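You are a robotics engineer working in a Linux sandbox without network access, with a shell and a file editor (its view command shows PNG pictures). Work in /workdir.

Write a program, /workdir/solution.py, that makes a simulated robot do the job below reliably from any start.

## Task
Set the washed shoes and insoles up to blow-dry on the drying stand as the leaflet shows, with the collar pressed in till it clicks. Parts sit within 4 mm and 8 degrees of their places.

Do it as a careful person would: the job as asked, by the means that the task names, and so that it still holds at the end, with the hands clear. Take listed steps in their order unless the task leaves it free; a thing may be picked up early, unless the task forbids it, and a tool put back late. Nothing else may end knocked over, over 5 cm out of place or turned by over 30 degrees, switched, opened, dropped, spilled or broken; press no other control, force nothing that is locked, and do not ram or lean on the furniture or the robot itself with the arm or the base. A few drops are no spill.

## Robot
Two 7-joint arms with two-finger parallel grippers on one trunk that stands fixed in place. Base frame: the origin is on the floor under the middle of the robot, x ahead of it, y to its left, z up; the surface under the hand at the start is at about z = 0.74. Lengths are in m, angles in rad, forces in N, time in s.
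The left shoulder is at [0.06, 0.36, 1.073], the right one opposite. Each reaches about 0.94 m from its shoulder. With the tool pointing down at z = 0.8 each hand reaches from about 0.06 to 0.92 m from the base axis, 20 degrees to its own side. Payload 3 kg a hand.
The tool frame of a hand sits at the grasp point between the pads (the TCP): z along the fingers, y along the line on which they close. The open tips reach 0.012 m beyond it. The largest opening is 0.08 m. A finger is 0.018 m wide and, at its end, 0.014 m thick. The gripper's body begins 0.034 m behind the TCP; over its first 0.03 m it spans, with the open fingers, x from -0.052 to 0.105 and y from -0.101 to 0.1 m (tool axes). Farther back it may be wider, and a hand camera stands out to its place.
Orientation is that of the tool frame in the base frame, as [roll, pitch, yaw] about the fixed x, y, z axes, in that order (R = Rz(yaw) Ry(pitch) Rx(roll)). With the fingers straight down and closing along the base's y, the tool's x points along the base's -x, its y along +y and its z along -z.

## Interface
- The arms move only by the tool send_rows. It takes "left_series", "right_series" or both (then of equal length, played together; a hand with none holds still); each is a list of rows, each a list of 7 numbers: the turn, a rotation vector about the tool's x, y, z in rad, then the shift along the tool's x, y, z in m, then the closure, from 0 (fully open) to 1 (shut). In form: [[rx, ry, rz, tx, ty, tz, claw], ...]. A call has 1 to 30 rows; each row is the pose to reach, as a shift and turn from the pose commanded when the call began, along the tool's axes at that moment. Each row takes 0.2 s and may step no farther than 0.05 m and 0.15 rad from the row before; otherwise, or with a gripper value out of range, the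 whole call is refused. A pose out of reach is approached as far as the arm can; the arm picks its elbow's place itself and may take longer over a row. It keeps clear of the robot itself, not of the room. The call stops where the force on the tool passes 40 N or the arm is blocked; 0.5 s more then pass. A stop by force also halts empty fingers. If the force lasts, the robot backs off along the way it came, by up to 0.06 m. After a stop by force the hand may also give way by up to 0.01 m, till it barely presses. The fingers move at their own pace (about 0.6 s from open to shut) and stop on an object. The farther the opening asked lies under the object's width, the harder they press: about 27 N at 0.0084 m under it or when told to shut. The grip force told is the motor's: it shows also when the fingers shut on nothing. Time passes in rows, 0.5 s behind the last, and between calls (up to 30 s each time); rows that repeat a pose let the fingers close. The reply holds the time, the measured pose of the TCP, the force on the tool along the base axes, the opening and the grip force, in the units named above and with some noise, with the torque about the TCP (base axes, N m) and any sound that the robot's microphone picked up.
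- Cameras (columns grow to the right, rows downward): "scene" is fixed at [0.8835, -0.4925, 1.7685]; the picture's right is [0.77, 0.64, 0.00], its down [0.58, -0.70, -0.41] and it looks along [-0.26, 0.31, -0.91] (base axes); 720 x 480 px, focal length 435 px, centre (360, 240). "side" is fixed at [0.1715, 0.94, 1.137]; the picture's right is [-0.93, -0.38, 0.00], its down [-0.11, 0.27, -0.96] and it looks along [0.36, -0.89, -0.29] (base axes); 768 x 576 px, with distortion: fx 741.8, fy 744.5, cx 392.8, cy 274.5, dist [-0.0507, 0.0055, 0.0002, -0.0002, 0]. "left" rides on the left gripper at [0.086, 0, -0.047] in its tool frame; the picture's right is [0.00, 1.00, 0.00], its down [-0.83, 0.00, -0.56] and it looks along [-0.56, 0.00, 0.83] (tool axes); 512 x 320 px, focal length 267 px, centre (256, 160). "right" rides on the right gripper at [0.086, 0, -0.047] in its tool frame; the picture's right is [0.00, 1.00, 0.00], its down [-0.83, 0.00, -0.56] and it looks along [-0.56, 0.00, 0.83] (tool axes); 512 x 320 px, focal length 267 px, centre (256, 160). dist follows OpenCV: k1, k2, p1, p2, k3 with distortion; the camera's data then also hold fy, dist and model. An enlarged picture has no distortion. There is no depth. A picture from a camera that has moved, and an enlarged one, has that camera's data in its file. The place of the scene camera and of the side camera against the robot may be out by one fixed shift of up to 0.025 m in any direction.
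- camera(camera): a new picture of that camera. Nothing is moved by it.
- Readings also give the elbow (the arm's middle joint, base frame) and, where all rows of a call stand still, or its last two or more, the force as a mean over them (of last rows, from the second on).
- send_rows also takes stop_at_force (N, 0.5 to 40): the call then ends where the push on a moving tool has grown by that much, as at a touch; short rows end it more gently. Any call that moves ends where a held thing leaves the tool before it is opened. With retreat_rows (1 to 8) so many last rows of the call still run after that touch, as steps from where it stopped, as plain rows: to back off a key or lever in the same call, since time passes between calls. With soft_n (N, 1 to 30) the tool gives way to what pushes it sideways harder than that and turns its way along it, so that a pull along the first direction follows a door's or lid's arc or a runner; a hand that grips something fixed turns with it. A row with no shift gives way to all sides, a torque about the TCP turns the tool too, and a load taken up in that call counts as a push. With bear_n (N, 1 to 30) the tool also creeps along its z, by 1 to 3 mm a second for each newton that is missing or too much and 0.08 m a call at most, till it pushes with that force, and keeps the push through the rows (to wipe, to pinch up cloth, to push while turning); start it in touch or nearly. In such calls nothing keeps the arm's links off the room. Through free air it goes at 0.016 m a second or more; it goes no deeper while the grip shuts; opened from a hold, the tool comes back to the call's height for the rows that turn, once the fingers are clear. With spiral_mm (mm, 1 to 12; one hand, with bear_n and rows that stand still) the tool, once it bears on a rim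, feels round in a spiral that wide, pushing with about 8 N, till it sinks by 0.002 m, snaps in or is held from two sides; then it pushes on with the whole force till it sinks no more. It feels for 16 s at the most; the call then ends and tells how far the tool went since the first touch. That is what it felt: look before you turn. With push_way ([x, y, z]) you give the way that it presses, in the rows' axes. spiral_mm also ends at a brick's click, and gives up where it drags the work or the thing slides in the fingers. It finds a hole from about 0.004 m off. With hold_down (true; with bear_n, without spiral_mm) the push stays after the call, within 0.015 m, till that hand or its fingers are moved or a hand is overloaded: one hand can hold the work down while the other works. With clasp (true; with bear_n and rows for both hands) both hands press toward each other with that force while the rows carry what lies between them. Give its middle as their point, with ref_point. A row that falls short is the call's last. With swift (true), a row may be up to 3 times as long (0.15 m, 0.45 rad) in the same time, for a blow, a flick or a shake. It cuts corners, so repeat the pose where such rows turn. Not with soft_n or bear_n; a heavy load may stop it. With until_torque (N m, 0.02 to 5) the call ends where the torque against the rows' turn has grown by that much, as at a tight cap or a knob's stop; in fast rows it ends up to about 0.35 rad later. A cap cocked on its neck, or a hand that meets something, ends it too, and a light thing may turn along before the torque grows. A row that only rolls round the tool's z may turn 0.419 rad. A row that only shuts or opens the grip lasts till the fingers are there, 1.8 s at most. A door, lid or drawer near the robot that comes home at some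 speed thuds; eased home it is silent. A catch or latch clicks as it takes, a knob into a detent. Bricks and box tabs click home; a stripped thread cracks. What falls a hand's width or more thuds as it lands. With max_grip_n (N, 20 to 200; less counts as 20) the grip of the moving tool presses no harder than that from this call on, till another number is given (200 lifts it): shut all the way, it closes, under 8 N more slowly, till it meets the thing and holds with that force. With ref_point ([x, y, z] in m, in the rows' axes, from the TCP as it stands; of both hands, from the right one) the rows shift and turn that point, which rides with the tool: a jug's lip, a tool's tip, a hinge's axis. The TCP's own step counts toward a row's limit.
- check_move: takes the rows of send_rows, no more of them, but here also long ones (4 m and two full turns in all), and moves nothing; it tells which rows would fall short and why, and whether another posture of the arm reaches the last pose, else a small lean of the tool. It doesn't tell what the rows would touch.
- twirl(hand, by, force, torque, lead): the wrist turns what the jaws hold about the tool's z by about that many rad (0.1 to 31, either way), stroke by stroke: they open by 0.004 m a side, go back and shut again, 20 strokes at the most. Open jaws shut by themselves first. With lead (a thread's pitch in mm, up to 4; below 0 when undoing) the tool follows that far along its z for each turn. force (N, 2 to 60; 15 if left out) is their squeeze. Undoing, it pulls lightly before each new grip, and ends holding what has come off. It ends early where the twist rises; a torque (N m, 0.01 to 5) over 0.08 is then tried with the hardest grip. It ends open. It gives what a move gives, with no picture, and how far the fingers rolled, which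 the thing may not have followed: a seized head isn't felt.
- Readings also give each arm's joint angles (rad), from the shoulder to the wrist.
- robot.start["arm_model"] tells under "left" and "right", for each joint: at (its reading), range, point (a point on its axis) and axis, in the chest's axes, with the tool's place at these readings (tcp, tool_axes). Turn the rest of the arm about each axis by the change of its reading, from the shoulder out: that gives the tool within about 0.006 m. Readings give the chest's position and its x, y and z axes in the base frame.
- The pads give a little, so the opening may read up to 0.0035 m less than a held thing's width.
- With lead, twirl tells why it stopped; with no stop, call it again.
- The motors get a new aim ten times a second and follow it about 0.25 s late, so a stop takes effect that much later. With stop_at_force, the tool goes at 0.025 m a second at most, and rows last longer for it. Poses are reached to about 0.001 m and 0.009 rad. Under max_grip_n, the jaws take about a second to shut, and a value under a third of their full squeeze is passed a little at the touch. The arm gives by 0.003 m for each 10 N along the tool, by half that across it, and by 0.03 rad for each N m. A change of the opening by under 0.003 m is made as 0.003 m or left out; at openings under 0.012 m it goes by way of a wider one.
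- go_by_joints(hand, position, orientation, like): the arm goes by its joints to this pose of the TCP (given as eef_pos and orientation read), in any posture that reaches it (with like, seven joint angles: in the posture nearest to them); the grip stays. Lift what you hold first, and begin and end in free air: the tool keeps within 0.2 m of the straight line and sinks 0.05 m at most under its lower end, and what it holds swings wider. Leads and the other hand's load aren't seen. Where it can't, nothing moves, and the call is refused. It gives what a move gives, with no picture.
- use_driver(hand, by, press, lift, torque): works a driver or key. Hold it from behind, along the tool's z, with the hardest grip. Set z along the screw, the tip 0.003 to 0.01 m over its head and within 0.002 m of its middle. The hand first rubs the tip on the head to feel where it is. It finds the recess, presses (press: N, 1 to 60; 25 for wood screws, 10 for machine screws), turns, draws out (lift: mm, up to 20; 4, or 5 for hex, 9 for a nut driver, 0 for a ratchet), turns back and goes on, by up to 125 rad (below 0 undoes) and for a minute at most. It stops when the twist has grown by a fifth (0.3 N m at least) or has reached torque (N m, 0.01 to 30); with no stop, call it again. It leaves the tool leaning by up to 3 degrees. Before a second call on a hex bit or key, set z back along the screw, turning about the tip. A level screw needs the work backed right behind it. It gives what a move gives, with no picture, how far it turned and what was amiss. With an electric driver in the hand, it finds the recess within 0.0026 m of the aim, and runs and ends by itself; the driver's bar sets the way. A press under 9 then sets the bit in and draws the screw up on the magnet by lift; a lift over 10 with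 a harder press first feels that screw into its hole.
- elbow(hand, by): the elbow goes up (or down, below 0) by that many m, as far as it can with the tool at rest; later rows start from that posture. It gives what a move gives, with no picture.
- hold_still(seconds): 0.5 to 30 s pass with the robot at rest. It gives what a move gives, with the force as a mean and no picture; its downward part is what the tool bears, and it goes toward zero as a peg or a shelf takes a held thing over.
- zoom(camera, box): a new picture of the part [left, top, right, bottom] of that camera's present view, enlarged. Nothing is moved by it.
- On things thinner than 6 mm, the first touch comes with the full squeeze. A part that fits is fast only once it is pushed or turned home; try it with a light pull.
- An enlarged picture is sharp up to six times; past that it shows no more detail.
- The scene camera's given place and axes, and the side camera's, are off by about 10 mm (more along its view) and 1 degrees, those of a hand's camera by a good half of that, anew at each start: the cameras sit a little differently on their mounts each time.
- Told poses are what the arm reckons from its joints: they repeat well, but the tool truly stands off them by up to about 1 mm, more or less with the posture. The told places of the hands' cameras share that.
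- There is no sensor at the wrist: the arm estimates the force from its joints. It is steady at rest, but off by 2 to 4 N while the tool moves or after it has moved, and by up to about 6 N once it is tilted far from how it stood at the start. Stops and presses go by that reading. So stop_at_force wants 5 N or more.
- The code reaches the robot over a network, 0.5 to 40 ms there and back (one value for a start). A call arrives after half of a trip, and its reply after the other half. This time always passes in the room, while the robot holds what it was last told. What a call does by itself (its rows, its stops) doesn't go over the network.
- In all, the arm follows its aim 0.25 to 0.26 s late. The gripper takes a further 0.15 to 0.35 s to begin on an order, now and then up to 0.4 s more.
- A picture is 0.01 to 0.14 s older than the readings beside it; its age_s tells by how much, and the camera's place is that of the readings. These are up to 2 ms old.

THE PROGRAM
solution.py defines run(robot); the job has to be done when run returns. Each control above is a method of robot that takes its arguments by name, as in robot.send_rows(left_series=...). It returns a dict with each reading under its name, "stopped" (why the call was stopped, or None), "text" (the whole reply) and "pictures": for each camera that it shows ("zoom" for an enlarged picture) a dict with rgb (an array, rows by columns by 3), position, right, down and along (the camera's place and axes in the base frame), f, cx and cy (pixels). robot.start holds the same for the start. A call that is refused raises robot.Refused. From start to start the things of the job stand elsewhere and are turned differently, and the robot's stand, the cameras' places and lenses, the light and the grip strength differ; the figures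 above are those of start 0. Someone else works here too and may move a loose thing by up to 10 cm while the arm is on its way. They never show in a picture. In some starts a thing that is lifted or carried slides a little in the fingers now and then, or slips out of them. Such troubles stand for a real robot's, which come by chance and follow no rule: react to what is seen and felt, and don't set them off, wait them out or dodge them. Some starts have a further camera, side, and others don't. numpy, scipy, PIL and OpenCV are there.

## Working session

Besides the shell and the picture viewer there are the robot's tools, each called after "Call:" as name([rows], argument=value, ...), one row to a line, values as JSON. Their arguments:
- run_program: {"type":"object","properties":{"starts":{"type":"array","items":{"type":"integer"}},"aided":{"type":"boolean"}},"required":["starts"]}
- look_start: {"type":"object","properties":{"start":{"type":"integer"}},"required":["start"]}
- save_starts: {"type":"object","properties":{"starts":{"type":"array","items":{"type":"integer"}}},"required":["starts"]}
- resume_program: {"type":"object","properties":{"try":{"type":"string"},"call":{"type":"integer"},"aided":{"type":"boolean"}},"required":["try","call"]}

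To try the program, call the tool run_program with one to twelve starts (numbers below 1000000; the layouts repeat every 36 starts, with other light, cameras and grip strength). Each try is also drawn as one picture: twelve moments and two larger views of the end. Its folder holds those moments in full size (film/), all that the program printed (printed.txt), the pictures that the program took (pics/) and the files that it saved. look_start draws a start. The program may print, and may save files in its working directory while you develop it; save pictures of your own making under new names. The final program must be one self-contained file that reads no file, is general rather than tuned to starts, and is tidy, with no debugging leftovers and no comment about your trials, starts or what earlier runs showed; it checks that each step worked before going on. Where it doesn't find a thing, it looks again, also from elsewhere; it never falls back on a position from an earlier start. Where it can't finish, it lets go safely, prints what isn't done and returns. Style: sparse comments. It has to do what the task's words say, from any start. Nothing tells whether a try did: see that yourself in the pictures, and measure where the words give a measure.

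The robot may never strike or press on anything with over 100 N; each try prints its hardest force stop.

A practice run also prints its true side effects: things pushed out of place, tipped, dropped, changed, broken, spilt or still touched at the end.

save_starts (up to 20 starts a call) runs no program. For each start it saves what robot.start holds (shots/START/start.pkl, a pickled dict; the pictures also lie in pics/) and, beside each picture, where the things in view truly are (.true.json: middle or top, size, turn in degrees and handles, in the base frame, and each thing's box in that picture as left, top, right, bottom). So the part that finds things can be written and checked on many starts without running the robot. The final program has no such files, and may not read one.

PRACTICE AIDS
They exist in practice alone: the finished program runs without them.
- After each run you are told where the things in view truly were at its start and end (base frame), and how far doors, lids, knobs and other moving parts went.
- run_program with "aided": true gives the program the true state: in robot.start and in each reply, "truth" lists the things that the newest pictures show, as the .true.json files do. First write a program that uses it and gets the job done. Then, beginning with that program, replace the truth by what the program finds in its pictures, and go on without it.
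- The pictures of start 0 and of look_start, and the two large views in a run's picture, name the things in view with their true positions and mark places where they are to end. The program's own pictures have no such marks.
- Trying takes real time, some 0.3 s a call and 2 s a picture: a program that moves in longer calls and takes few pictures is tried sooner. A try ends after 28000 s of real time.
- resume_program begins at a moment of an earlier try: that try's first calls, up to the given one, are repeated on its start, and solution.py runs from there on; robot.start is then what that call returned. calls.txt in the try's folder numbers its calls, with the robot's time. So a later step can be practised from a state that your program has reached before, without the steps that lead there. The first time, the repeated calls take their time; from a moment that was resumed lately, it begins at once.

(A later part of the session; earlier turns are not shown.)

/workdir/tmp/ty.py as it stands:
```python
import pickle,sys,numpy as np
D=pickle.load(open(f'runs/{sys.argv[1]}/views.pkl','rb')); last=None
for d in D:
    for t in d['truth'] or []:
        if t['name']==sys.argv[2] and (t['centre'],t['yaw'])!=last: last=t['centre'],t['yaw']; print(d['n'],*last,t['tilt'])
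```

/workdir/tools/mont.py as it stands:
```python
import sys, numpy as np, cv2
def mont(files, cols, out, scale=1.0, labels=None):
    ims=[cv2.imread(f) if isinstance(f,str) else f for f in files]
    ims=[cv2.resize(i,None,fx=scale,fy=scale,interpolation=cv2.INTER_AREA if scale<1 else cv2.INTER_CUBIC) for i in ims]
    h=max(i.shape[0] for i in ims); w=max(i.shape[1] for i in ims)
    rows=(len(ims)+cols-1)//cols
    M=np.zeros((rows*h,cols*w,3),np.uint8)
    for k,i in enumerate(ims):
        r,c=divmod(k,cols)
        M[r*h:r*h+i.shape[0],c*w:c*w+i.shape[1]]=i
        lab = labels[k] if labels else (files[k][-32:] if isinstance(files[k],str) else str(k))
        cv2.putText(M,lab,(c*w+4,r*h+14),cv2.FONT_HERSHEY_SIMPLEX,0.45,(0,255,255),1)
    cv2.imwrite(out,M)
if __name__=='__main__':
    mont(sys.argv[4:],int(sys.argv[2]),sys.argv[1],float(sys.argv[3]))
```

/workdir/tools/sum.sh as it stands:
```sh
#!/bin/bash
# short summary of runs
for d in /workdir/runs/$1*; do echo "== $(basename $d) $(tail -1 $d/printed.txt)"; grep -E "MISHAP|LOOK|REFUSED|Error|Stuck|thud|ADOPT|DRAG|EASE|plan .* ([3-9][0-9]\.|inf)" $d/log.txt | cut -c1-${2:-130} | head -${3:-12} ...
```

Call:
run_program(starts=[55,36,37,38,39,40,41,42,44,45,47,50], aided=true)

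```text
start 55: the program ran to its end; ended at 752 s after 557 calls; force stops 0; side effects: none; picture: runs/042_start55/film.png
truly, at the start (base frame, m): drying stand middle [0.647, -0.052, 0.761], turned -17.0 degrees; washed green shoe middle [0.517, 0.231, 0.774], turned 86.0 degrees; washed insole middle [0.898, 0.276, 0.782], turned -104.0 degrees; pipe joiner middle [0.836, -0.41, 0.771], turned -75.0 degrees; air spout middle [0.485, -0.288, 0.768], turned 146.0 degrees; washed green shoe middle [0.667, 0.304, 0.774], turned -51.0 degrees; washed insole middle [0.937, 0.266, 0.782], turned -104.0 degrees; pipe joiner middle [0.641, -0.545, 0.771], turned 81.0 degrees; air spout middle [0.529, -0.422, 0.768], turned 40.0 degrees; scent cartridge middle [0.621, -0.434, 0.751], turned -83.0 degrees; travel hair dryer middle [0.685, -0.313, 0.762], turned 122.0 degrees; dryer collar middle [0.703, -0.445, 0.76], turned -104.0 degrees; wooden insole holder middle [0.919, 0.271, 0.76], turned -104.0 degrees; wooden dryer holder middle [0.838, -0.29, 0.758], turned -90.0 degrees
truly, at the end (base frame, m): drying stand middle [0.647, -0.052, 0.761], turned -17.0 degrees; washed green shoe middle [0.577, -0.076, 0.786], turned -17.0 degrees; washed insole middle [0.621, 0.065, 0.784], turned -17.0 degrees; pipe joiner middle [0.698, -0.114, 0.789], turned -51.0 degrees; air spout middle [0.661, -0.102, 0.822], turned -17.0 degrees; washed green shoe middle [0.603, 0.007, 0.786], turned -17.0 degrees; washed insole middle [0.559, -0.134, 0.784], turned -17.0 degrees; pipe joiner middle [0.725, -0.031, 0.789], turned 96.0 degrees; air spout middle [0.688, -0.019, 0.822], turned -17.0 degrees; scent cartridge middle [0.773, -0.092, 0.769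], turned 163.0 degrees; travel hair dryer middle [0.816, -0.105, 0.855], turned -16.0 degrees; dryer collar middle [0.773, -0.092, 0.794], turned -102.0 degrees
All parts are in place.
sho 0.8/0/0 sho 0.7/0/0 ins 1.9/0/5 ins 2.5/0/5 joi 1.2/0/3 joi 1.2/0/2 spo 3.5/0/4 spo 2.7/0/4 car 1.4/0/0 col 1.4/0/0 dry 3.0/1/2
real 508 robot 752 calls 556 q3 0.73

start 36: the program ran to its end; ended at 863 s after 612 calls; force stops 0; side effects: none; picture: runs/042_start36/film.png
truly, at the start (base frame, m): drying stand middle [0.454, 0.006, 0.761], turned 167.0 degrees; washed green shoe middle [0.485, 0.389, 0.774], turned 102.0 degrees; washed insole middle [0.673, 0.359, 0.782], turned -83.0 degrees; pipe joiner middle [0.561, -0.199, 0.771], turned 19.0 degrees; air spout middle [0.573, -0.433, 0.768], turned -80.0 degrees; washed green shoe middle [0.514, 0.221, 0.774], turned 5.0 degrees; washed insole middle [0.712, 0.363, 0.782], turned -83.0 degrees; pipe joiner middle [0.362, -0.224, 0.771], turned -17.0 degrees; air spout middle [0.717, -0.106, 0.768], turned -76.0 degrees; scent cartridge middle [0.513, -0.264, 0.751], turned -13.0 degrees; travel hair dryer middle [0.813, -0.38, 0.761], turned 40.0 degrees; dryer collar middle [0.733, -0.447, 0.76], turned 90.0 degrees; wooden insole holder middle [0.694, 0.361, 0.76], turned -83.0 degrees; wooden dryer holder middle [0.738, -0.24, 0.758], turned -90.0 degrees; leaflet middle [0.894, 0.036, 0.873], turned -88.0 degrees
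truly, at the end (base frame, m): drying stand middle [0.454, 0.006, 0.761], turned 167.0 degrees; washed green shoe middle [0.502, -0.049, 0.786], turned 167.0 degrees; washed insole middle [0.492, -0.109, 0.784], turned 167.0 degrees; pipe joiner middle [0.398, 0.064, 0.789], turned 79.0 degrees; air spout middle [0.417, -0.031, 0.822], turned 166.0 degrees; washed green shoe middle [0.522, 0.036, 0.786], turned 167.0 degrees; washed insole middle [0.536, 0.094, 0.784], turned 167.0 degrees; pipe joiner middle [0.379, -0.021, 0.789], turned 29.0 degrees; air spout middle [0.437, 0.057, 0.822], turned 169.0 degrees; scent cartridge middle [0.326, 0.036, 0.769], turned 167.0 degrees; travel hair dryer middle [0.282, 0.045, 0.855], turned 168.0 degrees; dryer collar middle [0.326, 0.036, 0.794], turned 125.0 degrees
All parts are in place.
sho 0.7/0/0 sho 1.4/0/0 ins 2.0/0/3 ins 2.8/0/5 joi 0.4/0/2 joi 1.3/0/2 spo 4.0/2/4 spo 3.7/-1/4 car 0.7/0/0 col 0.7/0/0 dry 2.1/1/2
real 638 robot 863 calls 611 q3 0.82

start 37: the program ran to its end; ended at 714 s after 513 calls; force stops 0; side effects: none; picture: runs/042_start37/film.png
truly, at the start (base frame, m): drying stand middle [0.676, -0.043, 0.761], turned -94.0 degrees; washed green shoe middle [0.442, 0.276, 0.774], turned 86.0 degrees; washed insole middle [0.764, 0.294, 0.782], turned -93.0 degrees; pipe joiner middle [0.627, -0.291, 0.771], turned 7.0 degrees; air spout middle [0.588, -0.534, 0.768], turned -28.0 degrees; washed green shoe middle [0.639, 0.277, 0.774], turned -63.0 degrees; washed insole middle [0.804, 0.292, 0.782], turned -93.0 degrees; pipe joiner middle [0.45, -0.309, 0.771], turned 118.0 degrees; air spout middle [0.467, -0.064, 0.768], turned 178.0 degrees; scent cartridge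 middle [0.538, -0.296, 0.751], turned 53.0 degrees; travel hair dryer middle [0.765, -0.454, 0.761], turned 96.0 degrees; dryer collar middle [0.591, -0.429, 0.76], turned -85.0 degrees; wooden dryer holder middle [0.738, -0.29, 0.758], turned -90.0 degrees; wooden insole holder middle [0.785, 0.293, 0.76], turned -93.0 degrees
truly, at the end (base frame, m): drying stand middle [0.677, -0.043, 0.761], turned -94.0 degrees; washed green shoe middle [0.636, 0.017, 0.786], turned -93.0 degrees; washed insole middle [0.581, 0.025, 0.784], turned -94.0 degrees; pipe joiner middle [0.717, -0.113, 0.789], turned 29.0 degrees; air spout middle [0.631, -0.069, 0.822], turned -94.0 degrees; washed green shoe middle [0.723, 0.012, 0.786], turned -94.0 degrees; washed insole middle [0.781, 0.014, 0.784], turned -94.0 degrees; pipe joiner middle [0.629, -0.108, 0.789], turned 133.0 degrees; air spout middle [0.718, -0.074, 0.822], turned -93.0 degrees; scent cartridge middle [0.667, -0.176, 0.769], turned 86.0 degrees; travel hair dryer middle [0.666, -0.219, 0.855], turned -94.0 degrees; dryer collar middle [0.668, -0.175, 0.794], turned -56.0 degrees
Not in place: insole
sho 2.8/1/0 sho 2.5/0/0 ins 2.1/0/5 ins 4.6/0/3 joi 0.7/0/2 joi 1.2/0/2 spo 2.8/0/4 spo 3.6/1/4 car 1.6/0/0 col 0.4/0/0 dry 2.3/0/2
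real 546 robot 714 calls 512 q3 0.88

start 38: the program ran to its end; ended at 673 s after 498 calls; force stops 0; side effects: none; picture: runs/042_start38/film.png
truly, at the start (base frame, m): drying stand middle [0.727, -0.035, 0.761], turned -91.0 degrees; washed green shoe middle [0.507, 0.276, 0.774], turned -135.0 degrees; washed insole middle [0.816, 0.253, 0.782], turned -89.0 degrees; pipe joiner middle [0.454, -0.32, 0.771], turned -40.0 degrees; air spout middle [0.638, -0.35, 0.768], turned 144.0 degrees; washed green shoe middle [0.697, 0.286, 0.774], turned -69.0 degrees; washed insole middle [0.856, 0.254, 0.782], turned -89.0 degrees; pipe joiner middle [0.542, 0.038, 0.771], turned 123.0 degrees; air spout middle [0.887, -0.465, 0.768], turned 172.0 degrees; scent cartridge middle [0.638, -0.456, 0.751], turned -72.0 degrees; travel hair dryer middle [0.847, -0.333, 0.817], turned -82.0 degrees; dryer collar middle [0.516, -0.164, 0.76], turned -56.0 degrees; wooden insole holder middle [0.838, 0.254, 0.76], turned -89.0 degrees; leaflet middle [1.005, 0.092, 0.873], turned -87.0 degrees
truly, at the end (base frame, m): drying stand middle [0.727, -0.035, 0.761], turned -91.0 degrees; washed green shoe middle [0.684, 0.025, 0.786], turned -91.0 degrees; washed insole middle [0.828, 0.025, 0.784], turned -91.0 degrees; pipe joiner middle [0.683, -0.101, 0.789], turned -11.0 degrees; air spout middle [0.771, -0.063, 0.822], turned -90.0 degrees; washed green shoe middle [0.772, 0.024, 0.786], turned -91.0 degrees; washed insole middle [0.624, 0.027, 0.784], turned -91.0 degrees; pipe joiner middle [0.771, -0.102, 0.789], turned 100.0 degrees; air spout middle [0.685, -0.062, 0.822], turned -93.0 degrees; scent cartridge middle [0.726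, -0.167, 0.769], turned -91.0 degrees; travel hair dryer middle [0.726, -0.211, 0.855], turned -90.0 degrees; dryer collar middle [0.726, -0.167, 0.794], turned -53.0 degrees
All parts are in place.
sho 0.6/0/0 sho 0.5/0/0 ins 1.8/0/5 ins 2.9/0/5 joi 1.7/0/3 joi 2.1/0/3 spo 4.5/-2/4 spo 4.1/1/4 car 1.3/0/0 col 1.3/0/0 dry 2.6/1/2
real 505 robot 673 calls 497 q3 0.92

start 39: the program ran to its end; ended at 679 s after 546 calls; force stops 0; side effects: none; picture: runs/042_start39/film.png
truly, at the start (base frame, m): drying stand middle [0.628, 0.055, 0.761], turned -89.0 degrees; washed green shoe middle [0.455, 0.346, 0.774], turned -42.0 degrees; washed insole middle [0.716, 0.365, 0.782], turned -90.0 degrees; pipe joiner middle [0.576, -0.216, 0.771], turned -150.0 degrees; air spout middle [0.386, -0.192, 0.768], turned 3.0 degrees; washed green shoe middle [0.625, 0.352, 0.774], turned -85.0 degrees; washed insole middle [0.756, 0.365, 0.782], turned -90.0 degrees; pipe joiner middle [0.499, -0.254, 0.771], turned 63.0 degrees; air spout middle [0.663, -0.268, 0.768], turned 93.0 degrees; scent cartridge middle [0.364, -0.265, 0.751], turned -36.0 degrees; travel hair dryer middle [0.762, -0.275, 0.817], turned -117.0 degrees; dryer collar middle [0.427, 0.084, 0.76], turned 47.0 degrees; wooden insole holder middle [0.738, 0.365, 0.76], turned -90.0 degrees; wooden dryer holder middle [0.782, -0.235, 0.758], turned -117.0 degrees; leaflet middle [0.93, 0.08, 0.873], turned -90.0 degrees
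truly, at the end (base frame, m): drying stand middle [0.628, 0.055, 0.761], turned -89.0 degrees; washed green shoe middle [0.67, 0.114, 0.786], turned -88.0 degrees; washed insole middle [0.523, 0.111, 0.784], turned -89.0 degrees; pipe joiner middle [0.585, -0.014, 0.789], turned -145.0 degrees; air spout middle [0.674, 0.028, 0.822], turned -91.0 degrees; washed green shoe middle [0.584, 0.114, 0.786], turned -88.0 degrees; washed insole middle [0.731, 0.117, 0.784], turned -89.0 degrees; pipe joiner middle [0.674, -0.012, 0.789], turned 82.0 degrees; air spout middle [0.586, 0.026, 0.822], turned -91.0 degrees; scent cartridge middle [0.631, -0.077, 0.769], turned -89.0 degrees; travel hair dryer middle [0.632, -0.122, 0.855], turned -89.0 degrees; dryer collar middle [0.631, -0.077, 0.794], turned 90.0 degrees
All parts are in place.
sho 1.2/1/0 sho 1.7/1/0 ins 3.2/0/4 ins 1.8/0/5 joi 0.3/0/3 joi 0.8/0/2 spo 3.7/-2/4 spo 4.0/-2/4 car 0.7/0/0 col 0.7/0/0 dry 2.8/0/3
real 469 robot 679 calls 545 q3 0.59

start 40: the program ran to its end; ended at 953 s after 703 calls; force stops 0; side effects: none; picture: runs/042_start40/film.png
truly, at the start (base frame, m): drying stand middle [0.749, -0.039, 0.761], turned -81.0 degrees; washed green shoe middle [0.601, 0.28, 0.774], turned 116.0 degrees; washed insole middle [0.822, 0.296, 0.782], turned -91.0 degrees; pipe joiner middle [0.551, -0.071, 0.771], turned -138.0 degrees; air spout middle [0.654, -0.336, 0.768], turned -71.0 degrees; washed green shoe middle [0.75, 0.288, 0.774], turned -84.0 degrees; washed insole middle [0.862, 0.295, 0.782], turned -91.0 degrees; pipe joiner middle [0.55, -0.388, 0.771], turned 38.0 degrees; air spout middle [0.736, -0.327, 0.768], turned -112.0 degrees; scent cartridge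 middle [0.436, -0.193, 0.751], turned 66.0 degrees; travel hair dryer middle [0.903, -0.373, 0.761], turned 73.0 degrees; dryer collar middle [0.755, -0.499, 0.76], turned -135.0 degrees; wooden insole holder middle [0.843, 0.295, 0.76], turned -91.0 degrees; wooden dryer holder middle [0.838, -0.29, 0.758], turned -90.0 degrees
truly, at the end (base frame, m): drying stand middle [0.749, -0.039, 0.761], turned -81.0 degrees; washed green shoe middle [0.695, 0.012, 0.786], turned -84.0 degrees; washed insole middle [0.839, 0.034, 0.784], turned -81.0 degrees; pipe joiner middle [0.717, -0.113, 0.789], turned -147.0 degrees; air spout middle [0.798, -0.06, 0.822], turned -81.0 degrees; washed green shoe middle [0.783, 0.027, 0.786], turned -81.0 degrees; washed insole middle [0.637, 0.003, 0.784], turned -81.0 degrees; pipe joiner middle [0.804, -0.099, 0.789], turned 67.0 degrees; air spout middle [0.709, -0.074, 0.822], turned -79.0 degrees; scent cartridge middle [0.77, -0.171, 0.769], turned 99.0 degrees; travel hair dryer middle [0.777, -0.214, 0.855], turned -81.0 degrees; dryer collar middle [0.77, -0.17, 0.794], turned -82.0 degrees
All parts are in place.
sho 1.6/-3/0 sho 0.6/0/0 ins 2.3/0/5 ins 3.3/0/5 joi 0.8/0/2 joi 0.9/0/2 spo 3.5/2/4 spo 3.4/0/4 car 1.7/0/0 col 0.7/0/0 dry 2.8/0/3
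real 651 robot 953 calls 702 q3 0.91

start 41: the program ran to its end; ended at 789 s after 615 calls; force stops 0; side effects: none; picture: runs/042_start41/film.png
truly, at the start (base frame, m): drying stand middle [0.733, 0.125, 0.761], turned -89.0 degrees; washed green shoe middle [0.466, 0.356, 0.774], turned 3.0 degrees; washed insole middle [0.827, 0.414, 0.782], turned -88.0 degrees; pipe joiner middle [0.643, -0.152, 0.771], turned 50.0 degrees; air spout middle [0.783, -0.276, 0.768], turned 114.0 degrees; washed green shoe middle [0.718, 0.459, 0.774], turned -95.0 degrees; washed insole middle [0.867, 0.416, 0.782], turned -88.0 degrees; pipe joiner middle [0.648, -0.268, 0.771], turned -163.0 degrees; air spout middle [0.749, -0.113, 0.768], turned -89.0 degrees; scent cartridge middle [0.572, -0.117, 0.751], turned -109.0 degrees; travel hair dryer middle [0.975, -0.282, 0.762], turned -34.0 degrees; dryer collar middle [0.566, -0.322, 0.76], turned -137.0 degrees; wooden dryer holder middle [0.838, -0.14, 0.758], turned -90.0 degrees; wooden insole holder middle [0.848, 0.415, 0.76], turned -88.0 degrees
truly, at the end (base frame, m): drying stand middle [0.734, 0.125, 0.761], turned -89.0 degrees; washed green shoe middle [0.777, 0.186, 0.786], turned -89.0 degrees; washed insole middle [0.836, 0.187, 0.784], turned -89.0 degrees; pipe joiner middle [0.779, 0.059, 0.789], turned 56.0 degrees; air spout middle [0.691, 0.097, 0.822], turned -90.0 degrees; washed green shoe middle [0.689, 0.183, 0.786], turned -89.0 degrees; washed insole middle [0.629, 0.184, 0.784], turned -89.0 degrees; pipe joiner middle [0.691, 0.058, 0.789], turned -145.0 degrees; air spout middle [0.778, 0.098, 0.822], turned -89.0 degrees; scent cartridge middle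 [0.735, -0.008, 0.769], turned -89.0 degrees; travel hair dryer middle [0.736, -0.051, 0.855], turned -89.0 degrees; dryer collar middle [0.735, -0.007, 0.794], turned -107.0 degrees
All parts are in place.
sho 0.9/0/0 sho 0.8/0/0 ins 1.8/0/5 ins 1.0/0/4 joi 1.8/0/3 joi 1.2/0/3 spo 4.1/-1/4 spo 3.7/0/4 car 1.7/0/0 col 1.3/0/0 dry 2.0/0/2
real 553 robot 789 calls 614 q3 0.64

start 42: the program ran to its end; ended at 1102 s after 833 calls; force stops 0; side effects: none; picture: runs/042_start42/film.png
truly, at the start (base frame, m): drying stand middle [0.788, 0.129, 0.761], turned -90.0 degrees; washed green shoe middle [0.615, 0.445, 0.774], turned 117.0 degrees; washed insole middle [0.844, 0.432, 0.782], turned -93.0 degrees; pipe joiner middle [0.701, -0.4, 0.771], turned -39.0 degrees; air spout middle [0.629, -0.154, 0.768], turned 37.0 degrees; washed green shoe middle [0.755, 0.418, 0.774], turned -97.0 degrees; washed insole middle [0.884, 0.43, 0.782], turned -93.0 degrees; pipe joiner middle [0.498, -0.044, 0.771], turned -168.0 degrees; air spout middle [0.789, -0.318, 0.768], turned -76.0 degrees; scent cartridge middle [0.588, -0.27, 0.751], turned 68.0 degrees; travel hair dryer middle [0.774, -0.105, 0.762], turned 14.0 degrees; dryer collar middle [0.705, -0.27, 0.76], turned -88.0 degrees
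truly, at the end (base frame, m): drying stand middle [0.787, 0.129, 0.761], turned -90.0 degrees; washed green shoe middle [0.743, 0.189, 0.786], turned -90.0 degrees; washed insole middle [0.887, 0.189, 0.784], turned -90.0 degrees; pipe joiner middle [0.743, 0.061, 0.789], turned 22.0 degrees; air spout middle [0.831, 0.1, 0.822], turned -90.0 degrees; washed green shoe middle [0.831, 0.189, 0.786], turned -92.0 degrees; washed insole middle [0.684, 0.19, 0.784], turned -90.0 degrees; pipe joiner middle [0.831, 0.061, 0.789], turned -106.0 degrees; air spout middle [0.743, 0.101, 0.822], turned -91.0 degrees; scent cartridge middle [0.788, -0.002, 0.769], turned 90.0 degrees; travel hair dryer middle [0.786, -0.048, 0.855], turned -91.0 degrees; dryer collar middle [0.787, -0.003, 0.794], turned -50.0 degrees
All parts are in place.
sho 0.6/0/0 sho 0.6/-2/0 ins 1.1/0/5 ins 2.6/0/5 joi 0.0/0/2 joi 0.0/0/2 spo 3.5/-1/4 spo 2.9/0/4 car 1.4/0/0 col 0.0/0/0 dry 2.8/-1/2
real 750 robot 1102 calls 832 q3 0.99

start 44: the program ran to its end; ended at 850 s after 630 calls; force stops 0; side effects: none; picture: runs/042_start44/film.png
truly, at the start (base frame, m): drying stand middle [0.554, 0.13, 0.761], turned -179.0 degrees; washed green shoe middle [0.357, 0.423, 0.774], turned 146.0 degrees; washed insole middle [0.73, 0.396, 0.782], turned -86.0 degrees; pipe joiner middle [0.509, -0.111, 0.771], turned 98.0 degrees; air spout middle [0.451, -0.227, 0.768], turned -11.0 degrees; washed green shoe middle [0.642, 0.391, 0.774], turned -92.0 degrees; washed insole middle [0.77, 0.399, 0.782], turned -86.0 degrees; pipe joiner middle [0.403, -0.12, 0.771], turned 88.0 degrees; air spout middle [0.588, -0.103, 0.768], turned -55.0 degrees; scent cartridge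 middle [0.56, -0.239, 0.751], turned -124.0 degrees; travel hair dryer middle [0.731, -0.196, 0.817], turned -102.0 degrees; dryer collar middle [0.673, -0.371, 0.76], turned -40.0 degrees; wooden dryer holder middle [0.74, -0.152, 0.758], turned -102.0 degrees; wooden insole holder middle [0.751, 0.397, 0.76], turned -86.0 degrees; leaflet middle [0.913, 0.064, 0.873], turned -89.0 degrees
truly, at the end (base frame, m): drying stand middle [0.554, 0.13, 0.761], turned -179.0 degrees; washed green shoe middle [0.612, 0.174, 0.786], turned -179.0 degrees; washed insole middle [0.612, 0.235, 0.784], turned -179.0 degrees; pipe joiner middle [0.488, 0.085, 0.789], turned 127.0 degrees; air spout middle [0.525, 0.172, 0.822], turned 180.0 degrees; washed green shoe middle [0.614, 0.088, 0.786], turned -178.0 degrees; washed insole middle [0.617, 0.028, 0.784], turned -179.0 degrees; pipe joiner middle [0.486, 0.173, 0.789], turned 130.0 degrees; air spout middle [0.528, 0.085, 0.822], turned -179.0 degrees; scent cartridge middle [0.423, 0.127, 0.769], turned 1.0 degrees; travel hair dryer middle [0.378, 0.125, 0.855], turned -178.0 degrees; dryer collar middle [0.422, 0.127, 0.794], turned -147.0 degrees
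All parts are in place.
sho 1.4/0/0 sho 1.1/1/0 ins 1.9/0/5 ins 1.3/0/5 joi 0.8/0/2 joi 1.2/0/2 spo 3.7/-1/4 spo 4.5/0/4 car 1.2/0/0 col 0.7/0/0 dry 2.6/1/3
real 571 robot 850 calls 629 q3 0.75

start 45: the program ran to its end; ended at 832 s after 603 calls; force stops 0; side effects: none; picture: runs/042_start45/film.png
truly, at the start (base frame, m): drying stand middle [0.623, 0.01, 0.761], turned -90.0 degrees; washed green shoe middle [0.513, 0.317, 0.774], turned -99.0 degrees; washed insole middle [0.72, 0.303, 0.782], turned -90.0 degrees; pipe joiner middle [0.744, -0.433, 0.771], turned 26.0 degrees; air spout middle [0.644, -0.255, 0.768], turned 92.0 degrees; washed green shoe middle [0.854, 0.365, 0.774], turned 97.0 degrees; washed insole middle [0.76, 0.303, 0.782], turned -90.0 degrees; pipe joiner middle [0.466, 0.051, 0.771], turned -46.0 degrees; air spout middle [0.434, -0.227, 0.768], turned -82.0 degrees; scent cartridge middle [0.589, -0.424, 0.751], turned 175.0 degrees; travel hair dryer middle [0.733, -0.319, 0.783], turned 127.0 degrees; dryer collar middle [0.518, -0.322, 0.76], turned 58.0 degrees; wooden dryer holder middle [0.747, -0.249, 0.758], turned -90.0 degrees; wooden insole holder middle [0.742, 0.303, 0.76], turned -90.0 degrees; leaflet middle [0.916, 0.015, 0.873], turned -87.0 degrees
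truly, at the end (base frame, m): drying stand middle [0.623, 0.01, 0.761], turned -90.0 degrees; washed green shoe middle [0.667, 0.069, 0.786], turned -90.0 degrees; washed insole middle [0.519, 0.069, 0.784], turned -90.0 degrees; pipe joiner middle [0.667, -0.057, 0.789], turned 67.0 degrees; air spout middle [0.578, -0.018, 0.822], turned -89.0 degrees; washed green shoe middle [0.58, 0.07, 0.786], turned -90.0 degrees; washed insole middle [0.723, 0.07, 0.784], turned -90.0 degrees; pipe joiner middle [0.58, -0.057, 0.789], turned -80.0 degrees; air spout middle [0.667, -0.018, 0.822], turned -90.0 degrees; scent cartridge middle [0.623, -0.123, 0.769], turned -90.0 degrees; travel hair dryer middle [0.623, -0.167, 0.855], turned -91.0 degrees; dryer collar middle [0.623, -0.122, 0.794], turned 82.0 degrees
All parts are in place.
sho 1.2/0/0 sho 0.7/0/0 ins 2.3/0/5 ins 2.6/0/5 joi 1.4/0/2 joi 1.0/0/2 spo 3.7/1/4 spo 3.5/0/4 car 1.0/0/0 col 0.0/0/0 dry 2.6/-1/2
real 550 robot 832 calls 602 q3 0.90

start 47: the program ran to its end; ended at 766 s after 604 calls; force stops 0; side effects: none; picture: runs/042_start47/film.png
truly, at the start (base frame, m): drying stand middle [0.551, 0.076, 0.761], turned -7.0 degrees; washed green shoe middle [0.536, 0.378, 0.774], turned -126.0 degrees; washed insole middle [0.817, 0.401, 0.782], turned -90.0 degrees; pipe joiner middle [0.751, -0.331, 0.771], turned -120.0 degrees; air spout middle [0.806, 0.023, 0.768], turned -134.0 degrees; washed green shoe middle [0.733, 0.333, 0.774], turned -79.0 degrees; washed insole middle [0.857, 0.4, 0.782], turned -90.0 degrees; pipe joiner middle [0.537, -0.233, 0.771], turned -144.0 degrees; air spout middle [0.525, -0.127, 0.768], turned -176.0 degrees; scent cartridge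 middle [0.639, -0.166, 0.751], turned -171.0 degrees; travel hair dryer middle [0.85, -0.172, 0.817], turned -87.0 degrees; dryer collar middle [0.736, -0.189, 0.76], turned -158.0 degrees; wooden insole holder middle [0.839, 0.401, 0.76], turned -90.0 degrees; wooden dryer holder middle [0.847, -0.127, 0.758], turned -87.0 degrees
truly, at the end (base frame, m): drying stand middle [0.551, 0.076, 0.761], turned -7.0 degrees; washed green shoe middle [0.497, 0.126, 0.786], turned -6.0 degrees; washed insole middle [0.501, 0.186, 0.784], turned -7.0 degrees; pipe joiner middle [0.613, 0.024, 0.789], turned -122.0 degrees; air spout middle [0.574, 0.03, 0.822], turned -8.0 degrees; washed green shoe middle [0.486, 0.04, 0.786], turned -6.0 degrees; washed insole middle [0.48, -0.021, 0.784], turned -7.0 degrees; pipe joiner middle [0.623, 0.112, 0.789], turned -85.0 degrees; air spout middle [0.583, 0.116, 0.822], turned -6.0 degrees; scent cartridge middle [0.683, 0.061, 0.769], turned 173.0 degrees; travel hair dryer middle [0.726, 0.056, 0.855], turned -6.0 degrees; dryer collar middle [0.682, 0.061, 0.794], turned -113.0 degrees
All parts are in place.
sho 0.8/1/0 sho 1.1/1/0 ins 3.2/0/5 ins 2.8/0/5 joi 0.1/0/2 joi 1.1/0/3 spo 3.4/-1/4 spo 4.4/1/4 car 1.5/0/0 col 1.1/0/0 dry 2.3/1/2
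real 485 robot 766 calls 603 q3 0.70

start 50: the program ran to its end; ended at 1948 s after 1219 calls; force stops 0; side effects: none; picture: runs/042_start50/film.png
truly, at the start (base frame, m): drying stand middle [0.563, -0.086, 0.761], turned -20.0 degrees; washed green shoe middle [0.494, 0.156, 0.774], turned 8.0 degrees; washed insole middle [0.721, 0.206, 0.782], turned -88.0 degrees; pipe joiner middle [0.61, -0.558, 0.771], turned -98.0 degrees; air spout middle [0.385, -0.525, 0.768], turned -176.0 degrees; washed green shoe middle [0.582, 0.318, 0.774], turned -44.0 degrees; washed insole middle [0.761, 0.207, 0.782], turned -88.0 degrees; pipe joiner middle [0.679, -0.451, 0.771], turned -70.0 degrees; air spout middle [0.644, -0.352, 0.768], turned -75.0 degrees; scent cartridge middle [0.428, -0.375, 0.751], turned -133.0 degrees; travel hair dryer middle [0.885, -0.451, 0.762], turned -63.0 degrees; dryer collar middle [0.554, -0.403, 0.76], turned 172.0 degrees; wooden insole holder middle [0.742, 0.207, 0.76], turned -88.0 degrees; leaflet middle [0.917, -0.082, 0.873], turned -88.0 degrees; wooden dryer holder middle [0.738, -0.34, 0.758], turned -90.0 degrees
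truly, at the end (base frame, m): drying stand middle [0.564, -0.086, 0.761], turned -20.0 degrees; washed green shoe middle [0.492, -0.106, 0.786], turned -20.0 degrees; washed insole middle [0.47, -0.162, 0.784], turned -20.0 degrees; pipe joiner middle [0.642, -0.068, 0.789], turned 13.0 degrees; air spout middle [0.575, -0.136, 0.822], turned -22.0 degrees; washed green shoe middle [0.533, -0.028, 0.786], turned -8.0 degrees; washed insole middle [0.542, 0.032, 0.784], turned -20.0 degrees; pipe joiner middle [0.611, -0.151, 0.789], turned -30.0 degrees; air spout middle [0.605, -0.053, 0.822], turned -21.0 degrees; scent cartridge middle [0.687, -0.132, 0.769], turned -21.0 degrees; travel hair dryer middle [0.729, -0.147, 0.855], turned -20.0 degrees; dryer collar middle [0.687, -0.132, 0.794], turned -158.0 degrees; wooden dryer holder middle [0.738, -0.34, 0.758], turned -90.0 degrees
Cannot go on: there is no way to bring the shoe to its place
Not in place: shoe
sho 1.5/0/0 sho 10.6/12/0 ins 2.3/0/3 ins 1.3/0/4 joi 1.9/0/2 joi 1.0/0/3 spo 4.0/-2/4 spo 4.2/-1/4 car 1.4/-1/0 col 1.3/0/0 dry 1.8/0/2
real 1154 robot 1948 calls 1218 q3 1.18
```

```bash
cd /workdir; tools/sum.sh 042 110 40 | grep -v ADOPT; cd runs/042_start37; grep -E "insole" log.txt | grep -E "TAKE|placed|plan|END|TRUE i" | cut -c1-150
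```

```text
== 042_start36 real 638 robot 863 calls 611 q3 0.82
[441 585s] plan dryer 41.7 1 Handover
== 042_start37 real 546 robot 714 calls 512 q3 0.88
[187 268s] MISHAP the insole slipped out of the fingers
[214 314s] plan insole inf 0 []
[411 558s] plan dryer 32.0 2 Stop
== 042_start38 real 505 robot 673 calls 497 q3 0.92
[121 168s] plan insole 31.4 1 Stop
[303 413s] plan spout 37.9 2 Stop
== 042_start39 real 469 robot 679 calls 545 q3 0.59
[347 418s] plan spout 31.2 2 Stop
== 042_start40 real 651 robot 953 calls 702 q3 0.91
[105 154s] MISHAP the shoe slipped out of the fingers
[187 255s] plan insole 32.4 1 Stop
[466 593s] plan dryer 46.4 3 Stop
[482 622s]   rows {} F [ 0.3  3.2 -0.9] gap 0.0 STOP stopped in row 10 (right hand): the held thing left the t
[482 622s] MISHAP the dryer slipped out of the fingers
== 042_start41 real 553 robot 789 calls 614 q3 0.64
[431 531s] plan dryer 54.3 3 Stop
== 042_start42 real 750 robot 1102 calls 832 q3 0.99
[182 226s] plan insole 36.7 1 Stop
[465 575s] MISHAP the cartridge is not well between the fingers
[490 612s] LOOK the right arm did not get there: stopped in row 6 (right hand): the arm was blocked (forearm o
[508 633s] MISHAP the cartridge has turned too far in the fingers
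[508 633s] plan cartridge 48.5 2 InHand
[529 662s] plan cartridge 36.1 1 Stop
[594 736s] plan dryer 52.0 3 Stop
[632 798s] plan dryer 30.3 2 Stop
[670 862s] MISHAP the dryer does not go down into its place
[670 862s] plan dryer 33.8 2 InHand
== 042_start44 real 571 robot 850 calls 629 q3 0.75
[392 496s] MISHAP the collar is not where it was
[430 552s] MISHAP the collar slipped out of the fingers
[455 594s] plan collar 43.3 2 Stop
[468 614s] MISHAP the collar slipped out of the fingers
== 042_start45 real 550 robot 832 calls 602 q3 0.90
[137 217s]   rows {} F [0.2 0.7 0.1] gap 0.0423 STOP stopped in row 7 (left hand): the held thing left the too
[137 217s] MISHAP the shoe slipped out of the fingers
[145 230s] LOOK the left arm did not get there: out of reach
[193 295s] MISHAP the insole does not go down into its place
[474 640s] plan dryer 49.7 3 Stop
== 042_start47 real 485 robot 766 calls 603 q3 0.70
[94 135s] MISHAP the shoe slipped out of the fingers
== 042_start50 real 1154 robot 1948 calls 1218 q3 1.18
[368 511s] MISHAP the spout does not go down into its place
[392 561s] MISHAP the spout does not go down into its place
[417 612s] MISHAP the spout does not go down into its place
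[486 728s] MISHAP the spout does not go down into its place
[505 755s] MISHAP the spout has turned too far in the fingers
[522 792s] MISHAP the spout slipped out of the fingers
[587 890s] plan spout 43.4 1 Handover
[710 1054s] plan dryer 45.6 3 Stop
[852 1280s] plan shoe 31.6 1 Stop
[856 1284s] plan shoe 31.3 1 Stop
[865 1294s] MISHAP the hand met something on its way to the shoe
[888 1334s] plan shoe inf 0 []
[892 1347s] DRAG left [556. -10.  80.] [-43.  12.   0.] [556.5  -9.9  98.    0.    0.  -90. ]
[898 1363s] MISHAP there is no way to bring the shoe to its place
[917 1392s] plan shoe inf 0 []
[921 1404s] DRAG right [554.  -9.  80.] [-43.  12.   0.] [554.3  -8.8  98.    0.    0.   90. ]
[927 1421s] MISHAP there is no way to bring the shoe to its place
[948 1457s] plan shoe inf 0 []
[948 1457s] MISHAP there is no way to bring the shoe to its place
[968 1493s] plan shoe inf 0 []
[968 1493s] MISHAP there is no way to bring the shoe to its place
[988 1529s] plan shoe inf 0 []
[988 1529s] MISHAP there is no way to bring the shoe to its place
[1008 1566s] plan shoe inf 0 []
[1008 1566s] MISHAP there is no way to bring the shoe to its place
[1028 1602s] plan shoe inf 0 []
[1028 1602s] MISHAP there is no way to bring the shoe to its place
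[1048 1638s] plan shoe inf 0 []
[1048 1638s] MISHAP there is no way to bring the shoe to its place
[1068 1674s] plan shoe inf 0 []
[1068 1674s] MISHAP there is no way to bring the shoe to its place
[1087 1707s] plan shoe inf 0 []
[1087 1707s] MISHAP there is no way to bring the shoe to its place
== 042_start55 real 508 robot 752 calls 556 q3 0.73
[124 175s] plan insole 35.9 1 Stop
[138 197s] EASE 12.097004741217567 [-27.46   7.01  -0.  ]
[166 231s] plan insole 46.8 1 Stop
[414 539s] plan dryer 31.7 2 Stop
[123 175s] plan insole 27.9 1 Stop
[123 175s] TAKE left insole grasp [30.  0. 48.  0.  0.  0.] opening 20 tool [804.  262.6  58.    0.    0.  -92.9]
[161 229s] plan insole 15.4 1 Stop
[163 236s] TAKE left insole grasp [10.  0. 39.  0.  0.  0.] opening 20 tool [764.7 284.5  49.    0.    0.  -93. ]
[214 314s] plan insole inf 0 []
[512 714s] END insole [2.2 4.5]
[512 714s] END insole [3.6 3.5]
[512 714s] TRUE insole [-0.7  1.9  0.8] 0.0 5
[512 714s] TRUE insole [-3.7 -2.6  0.8] 0.0 3
```

```bash
cd /workdir/runs/042_start37; awk -F'[][ ]' '$2>=123 && $2<=215' log.txt | grep -vE "base shown|fit stand|unwind|fit (shoe|joiner|spout|dryer|coll|cart)" | cut -c1-170 | head -50; cd ../042_start50; awk -F'[][ ]' '$2>=340 && $2<=530' log.txt | grep -E "TAKE|PUT|across|MISH|touch|bear:|spiral:|placed|TRUTH|ADOPT" | cut -c1-150; cd /workdir; ./py tmp/ty.py 042_start50 "washed green shoe" | awk '{k=$2$3$4$5; if(!(k in s)){s[k]=1; print}}' | tail -14
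```

```text
[123 175s] placed [ 1.8  0.2 -0.  -0.   0.   0.3] [1.8 0.3] truth-est [ 0.9 -0.1  0.5] tilt 0/0
[123 175s] plan insole 27.9 1 Stop
[123 175s] TAKE left insole grasp [30.  0. 48.  0.  0.  0.] opening 20 tool [804.  262.6  58.    0.    0.  -92.9]
[126 194s]  fit insole 1 q 0.99 [802.  292.8  10.1  -0.   -0.1 -94. ] moved 3.5 4.7
[128 195s]  fit insole 1 q 1.00 [801.9 292.8  10.1  -0.1  -0.1 -94.1] moved 0.1 0.1
[134 203s]   open left 0 -> gap 3.5 F [-0.6  0.9 -0.2] q [-0.06  0.99  0.26  1.27 -0.27  0.91 -1.39]
[135 203s]  grip insole q 1.00 delta [ 0.  -0.1  0.   0.   0.  -0. ]
[135 203s] PUT [783.3  11.2  18.8   9.   -0.  -93.6] tool [774.1 -18.2  66.2   9.   -0.  -93.6] F [-0.6  0.9 -0.2]
[144 215s] across insole 0.91 [-1.7 -0.   0.5 -0.   0.2  0. ] truth-est [1.4 0.2 0.4] tilt 9/9
[151 220s] across insole 0.95 [ 0.2  0.  -0.5 -0.  -0.   0. ] truth-est [-0.3  0.6  0.7] tilt 9/9
[156 226s] touch: left 0.6
[156 226s] put: left 0.6
[157 227s]   open left 11 -> gap 10.6 F [ 0.6  1.4 -0.3] q [ 0.36  1.15  0.24  0.99 -0.36  0.89 -0.98]
[161 229s]  fit insole 2 q 0.72 [783.   13.5  12.    0.9  -0.  -94.3] moved 2.4 1.1
[161 229s] placed [-1.7  0.7  0.   4.2  0.  -0.1] [1.9 4.2] truth-est [-0.8  0.4  0.8] tilt 4/4
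[161 229s] plan insole 15.4 1 Stop
[163 236s] TAKE left insole grasp [10.  0. 39.  0.  0.  0.] opening 20 tool [764.7 284.5  49.    0.    0.  -93. ]
[166 240s]  fit insole 1 q 0.43 [763.1 294.6  10.1   0.4  -0.  -93.3] moved 2.1 3.6
[166 240s]  fit insole 1 q 0.52 [762.5 294.6  10.   -5.2   0.  -94.2] moved 2.2 1.2
[166 240s]  fit insole 1 q 0.64 [763.1 294.6   9.7  -0.3   0.  -94.3] moved 2.2 1.3
[168 241s]  fit insole 1 q 0.69 [762.4 294.6   9.5  -0.4   0.1 -94.7] moved 0.7 0.5
[168 241s]  fit insole 1 q 0.98 [761.2 294.7   9.7   2.9   0.  -94.3] moved 2.3 2.1
[174 249s]   open left 0 -> gap 3.5 F [ 1.4  2.2 -0.4] q [-0.1   0.88  0.25  1.52 -0.27  0.77 -1.39]
[175 249s]  grip insole q 1.00 delta [ 0.  -0.1  0.   0.   0.  -0. ]
[175 249s] PUT [578.7  23.9  12.1   6.   -0.  -93.6] tool [574.2  14.2  50.6   6.   -0.  -93.6] F [ 1.4  2.2 -0.4]
[186 266s] across insole 0.91 [ 3.   0.  -0.6  0.  -0.3 -0. ] truth-est [-1.2 -0.3  0.6] tilt 6/6
[187 268s]   rows {'stop_at_force': 12} F [0.5 0.2 0. ] gap 0.0 STOP stopped in row 6 (left hand): the held thing left the tool; the commanded pose is now the measured on
[187 268s] MISHAP the insole slipped out of the fingers
[195 284s] TRUTH off washed insole 200.5 [581.  25.  44.] -94.0 5
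[204 296s]  fit insole 3 q 0.87 [783.8  13.1  12.    5.9   0.  -93.4] moved 1.8 1.8
[204 296s] find insole 1.54 [578.   25.6  12.   -4.3   0.  -93. ]
[214 314s] find insole 1.63 [578.3  24.7  12.   -5.    0.  -93.5]
[214 314s] plan insole inf 0 []
[214 314s] plan joiner 12.0 1 Stop
[348 472s] PUT [607.4 -55.2  56.   -0.    0.  -20.4] tool [623.3 -61.1 103.   -0.    0.  -20.4] F [-1.   1.  -0.6]
[353 480s] ADOPT
[364 491s] touch: left 26.3
[366 493s] bear: left 25.7 off [-0.7  1.2 -0.  -0.2 -0.5 -0.2]
[367 510s]   SPIRAL ['the right tool went since the first touch: [0.0024, -0.0011, -0.0001]']
[367 510s] spiral: left 25.6 off [-3.2  0.8 -0.1 -0.2 -0.3  1.2]
[368 511s] MISHAP the spout does not go down into its place
[368 511s] PUT [607.3 -55.5  56.   -0.    0.  -20. ] tool [627.8 -62.8 101.3  -0.9   1.8 -19.6] F [ 0.5 -0.2 -3.5]
[375 519s] across spout 0.46 [-7.8  0.   4.5  0.   5.   0. ] truth-est [ 3.7 -0.3 -1.5] tilt 2/0
[382 527s] across spout 0.37 [-7.   0.  -2.  -0.  -4.8 -0. ] truth-est [ 3.8 -0.1 -1.9] tilt 1/0
[387 537s] touch: left 25.7
[389 537s] across spout 0.42 [-1.2  0.   0.  -0.  -2.5  0. ] truth-est [ 3.5 -0.1 -1.2] tilt 1/0
[390 543s] bear: left 25.2 off [-0.7  0.6 -0.  -0.3 -0.7 -0.1]
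[391 560s]   SPIRAL ['the right tool went since the first touch: [0.0002, -0.003, 0.0]']
[391 560s] spiral: left 25.1 off [-1.7 -2.  -0.  -0.4 -0.6  1.1]
[392 561s] MISHAP the spout does not go down into its place
[394 565s] PUT [607.1 -55.9  56.   -0.    0.  -20.1] tool [627.6 -63.2 101.3  -0.9   1.8 -19.7] F [ 0.8 -0.6 -1.9]
[400 570s] across spout 0.39 [-1.5  0.  -0.4 -0.  -2.6  0. ] truth-est [ 3.9 -0.1 -1.8] tilt 1/0
[407 579s] across spout 0.4 [-6.   0.  -6.1 -0.  -7.8 -0. ] truth-est [ 4.6 -0.7 -2.3] tilt 1/0
[412 588s] touch: left 25.6
[414 588s] across spout 0.4 [-1.3  0.  -0.7 -0.  -3.1  0. ] truth-est [ 4.5 -0.2 -1.1] tilt 1/0
[415 594s] bear: left 25.1 off [-0.2  0.6 -0.  -0.4 -0.8  0.1]
[416 611s]   SPIRAL ['the right tool went since the first touch: [-0.0002, -0.0032, 0.0002]']
[416 611s] spiral: left 25.3 off [-1.  -2.5  0.  -0.5 -0.7  1.2]
[417 612s] MISHAP the spout does not go down into its place
[419 616s] PUT [555.  135.1   0.    0.    0.   90. ] tool [554.8 156.8  45.3  -0.9   1.8  90.5] F [-0.1 -0.1 -1.7]
[424 624s] ADOPT
[427 629s] across spout 0.38 [10.2  0.  -7.2  0.  34.7 -0. ] truth-est [ 2.8 -1.4 -0.3] tilt 2/3
[433 636s] across spout 0.39 [-10.5   0.    0.3  -0.   21.6  -0. ] truth-est [ 2.6 -0.6 -0.8] tilt 4/0
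[438 644s] touch: left 2.0
[445 656s] TAKE left spout grasp [  17.    0.   47.    0.    0. -180.] opening 40 tool [557.6 158.9  47.    0.    0.  -90.9]
[457 670s] PUT [607.  -55.9  56.   -0.    0.  -20. ] tool [622.2 -61.4 101.1   0.1   8.5 159.9] F [-1.6 -0.5  0.1]
[469 689s] across spout 0.47 [-1.  -0.  -5.8 -0.  18.5  0. ] truth-est [ 0.4  0.3 -4.2] tilt 8/0
[475 697s] ADOPT
[476 697s] across spout 0.5 [-2.6  0.   3.2 -0.  14.4  0. ] truth-est [-1.4  1.4 -7.1] tilt 8/9
[481 706s] touch: left 23.3
[482 706s] ADOPT
[483 706s] across spout 0.54 [-7.7  0.  -8.1 -0.  30.6 -0. ] truth-est [-2.7  1.2 -6.6] tilt 12/12
[484 712s] bear: left 22.1 off [  4.3  -0.3   2.3   3.5 -11.   -0.6]
[485 726s]   SPIRAL ['the left tool went since the first touch: [-0.0046, -0.0031, -0.0155]', 'stopped in row 8 (left hand): it sank and bears again, 
[485 726s] spiral: left 6.5 off [ 1.6  4.3  0.9  1.9 -2.9  2. ]
[486 728s] MISHAP the spout does not go down into its place
[490 736s] PUT [607.5 -55.4  56.   -0.    0.  -20.2] tool [614.6 -58.  101.5   0.7  27.9 157.9] F [-2.4  0.5  0. ]
[492 737s] TRUTH off air spout 9.7 [612. -51. 136.] 158.0 40
[492 737s] TRUTH off washed green shoe 13.6 [537. -29.  46.] -8.0 0
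[493 737s] ADOPT
[498 747s] across spout 0.47 [-24.3   0.   20.2   0.   11.1  -0. ] truth-est [  2.3   5.2 -15.2] tilt 41/5
[503 755s] TRUTH off air spout 16.4 [611. -50. 105.] 156.0 44
[504 755s] ADOPT
[505 755s] across spout 0.53 [  7.9  -0.   -1.5   0.  -32.9  -0. ] truth-est [  3.9   3.  -20.7] tilt 44/14
[505 755s] MISHAP the spout has turned too far in the fingers
[509 767s] PUT [ 555.  270.    0.    0.    0. -150.] tool [554.5 269.2  33.    9.5  45.8  22.3] F [-4.   0.9 -0.7]
[516 780s] TRUTH off air spout 18.6 [555. 265.  58.] 25.0 56
[516 780s] ADOPT
[521 789s] across spout 0.37 [-16.3   0.    5.    0.  -41.4  -0. ] truth-est [ 10.9   1.  -18.8] tilt 56/14
[522 792s] MISHAP the spout slipped out of the fingers
105 [0.524, -0.024, 0.822] -20.0 1
110 [0.523, -0.023, 0.799] -20.0 1
111 [0.524, -0.023, 0.799] -20.0 1
119 [0.524, -0.025, 0.786] -20.0 0
135 [0.492, -0.106, 0.822] -21.0 0
141 [0.492, -0.107, 0.798] -21.0 0
142 [0.491, -0.107, 0.798] -21.0 0
150 [0.492, -0.106, 0.786] -21.0 0
334 [0.492, -0.106, 0.786] -20.0 0
492 [0.537, -0.029, 0.786] -8.0 0
503 [0.537, -0.029, 0.787] -8.0 1
516 [0.538, -0.029, 0.786] -9.0 1
903 [0.536, -0.029, 0.786] -9.0 0
930 [0.533, -0.028, 0.786] -8.0 0
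```

```bash
cd /workdir/runs/042_start50; ls fit_3[45]* fit_37* fit_42* fit_4[5-9]*; grep mounts log.txt; cd /workdir; ./py tools/mont.py tmp/m.jpg 3 1 runs/042_start50/fit_{348,353,375,427,457,469,475,476,482}_spout.jpg
```

```text
fit_341_spout.jpg
fit_348_spout.jpg
fit_352_stand.jpg
fit_353_spout.jpg
fit_358_stand.jpg
fit_359_spout.jpg
fit_370_stand.jpg
fit_371_spout.jpg
fit_375_spout.jpg
fit_424_spout.jpg
fit_427_spout.jpg
fit_450_spout.jpg
fit_457_spout.jpg
fit_462_stand.jpg
fit_463_spout.jpg
fit_469_spout.jpg
fit_474_stand.jpg
fit_475_spout.jpg
fit_476_spout.jpg
fit_482_spout.jpg
fit_483_spout.jpg
fit_492_stand.jpg
fit_493_spout.jpg
fit_498_spout.jpg
[31 45s] mounts {'left': array([ 3.98,  2.72,  4.2 , -0.43, -0.36, -0.11]), 'right': array([-3.56,  4.22, -7.9 ,  0.25, -0.36,  0.15])} cpu 0.1
[88 149s] mounts {'left': array([ 3.97,  2.73,  4.21, -0.46, -0.45, -0.04]), 'right': array([-3.57,  4.22, -7.9 ,  0.21, -0.32,  0.12])} cpu 0.1
[88 149s] mounts {'left': array([ 3.98,  2.73,  4.21, -0.41, -0.38, -0.07]), 'right': array([-3.67,  4.33, -7.9 ,  0.27, -0.26,  0.1 ])} cpu 1.4
```

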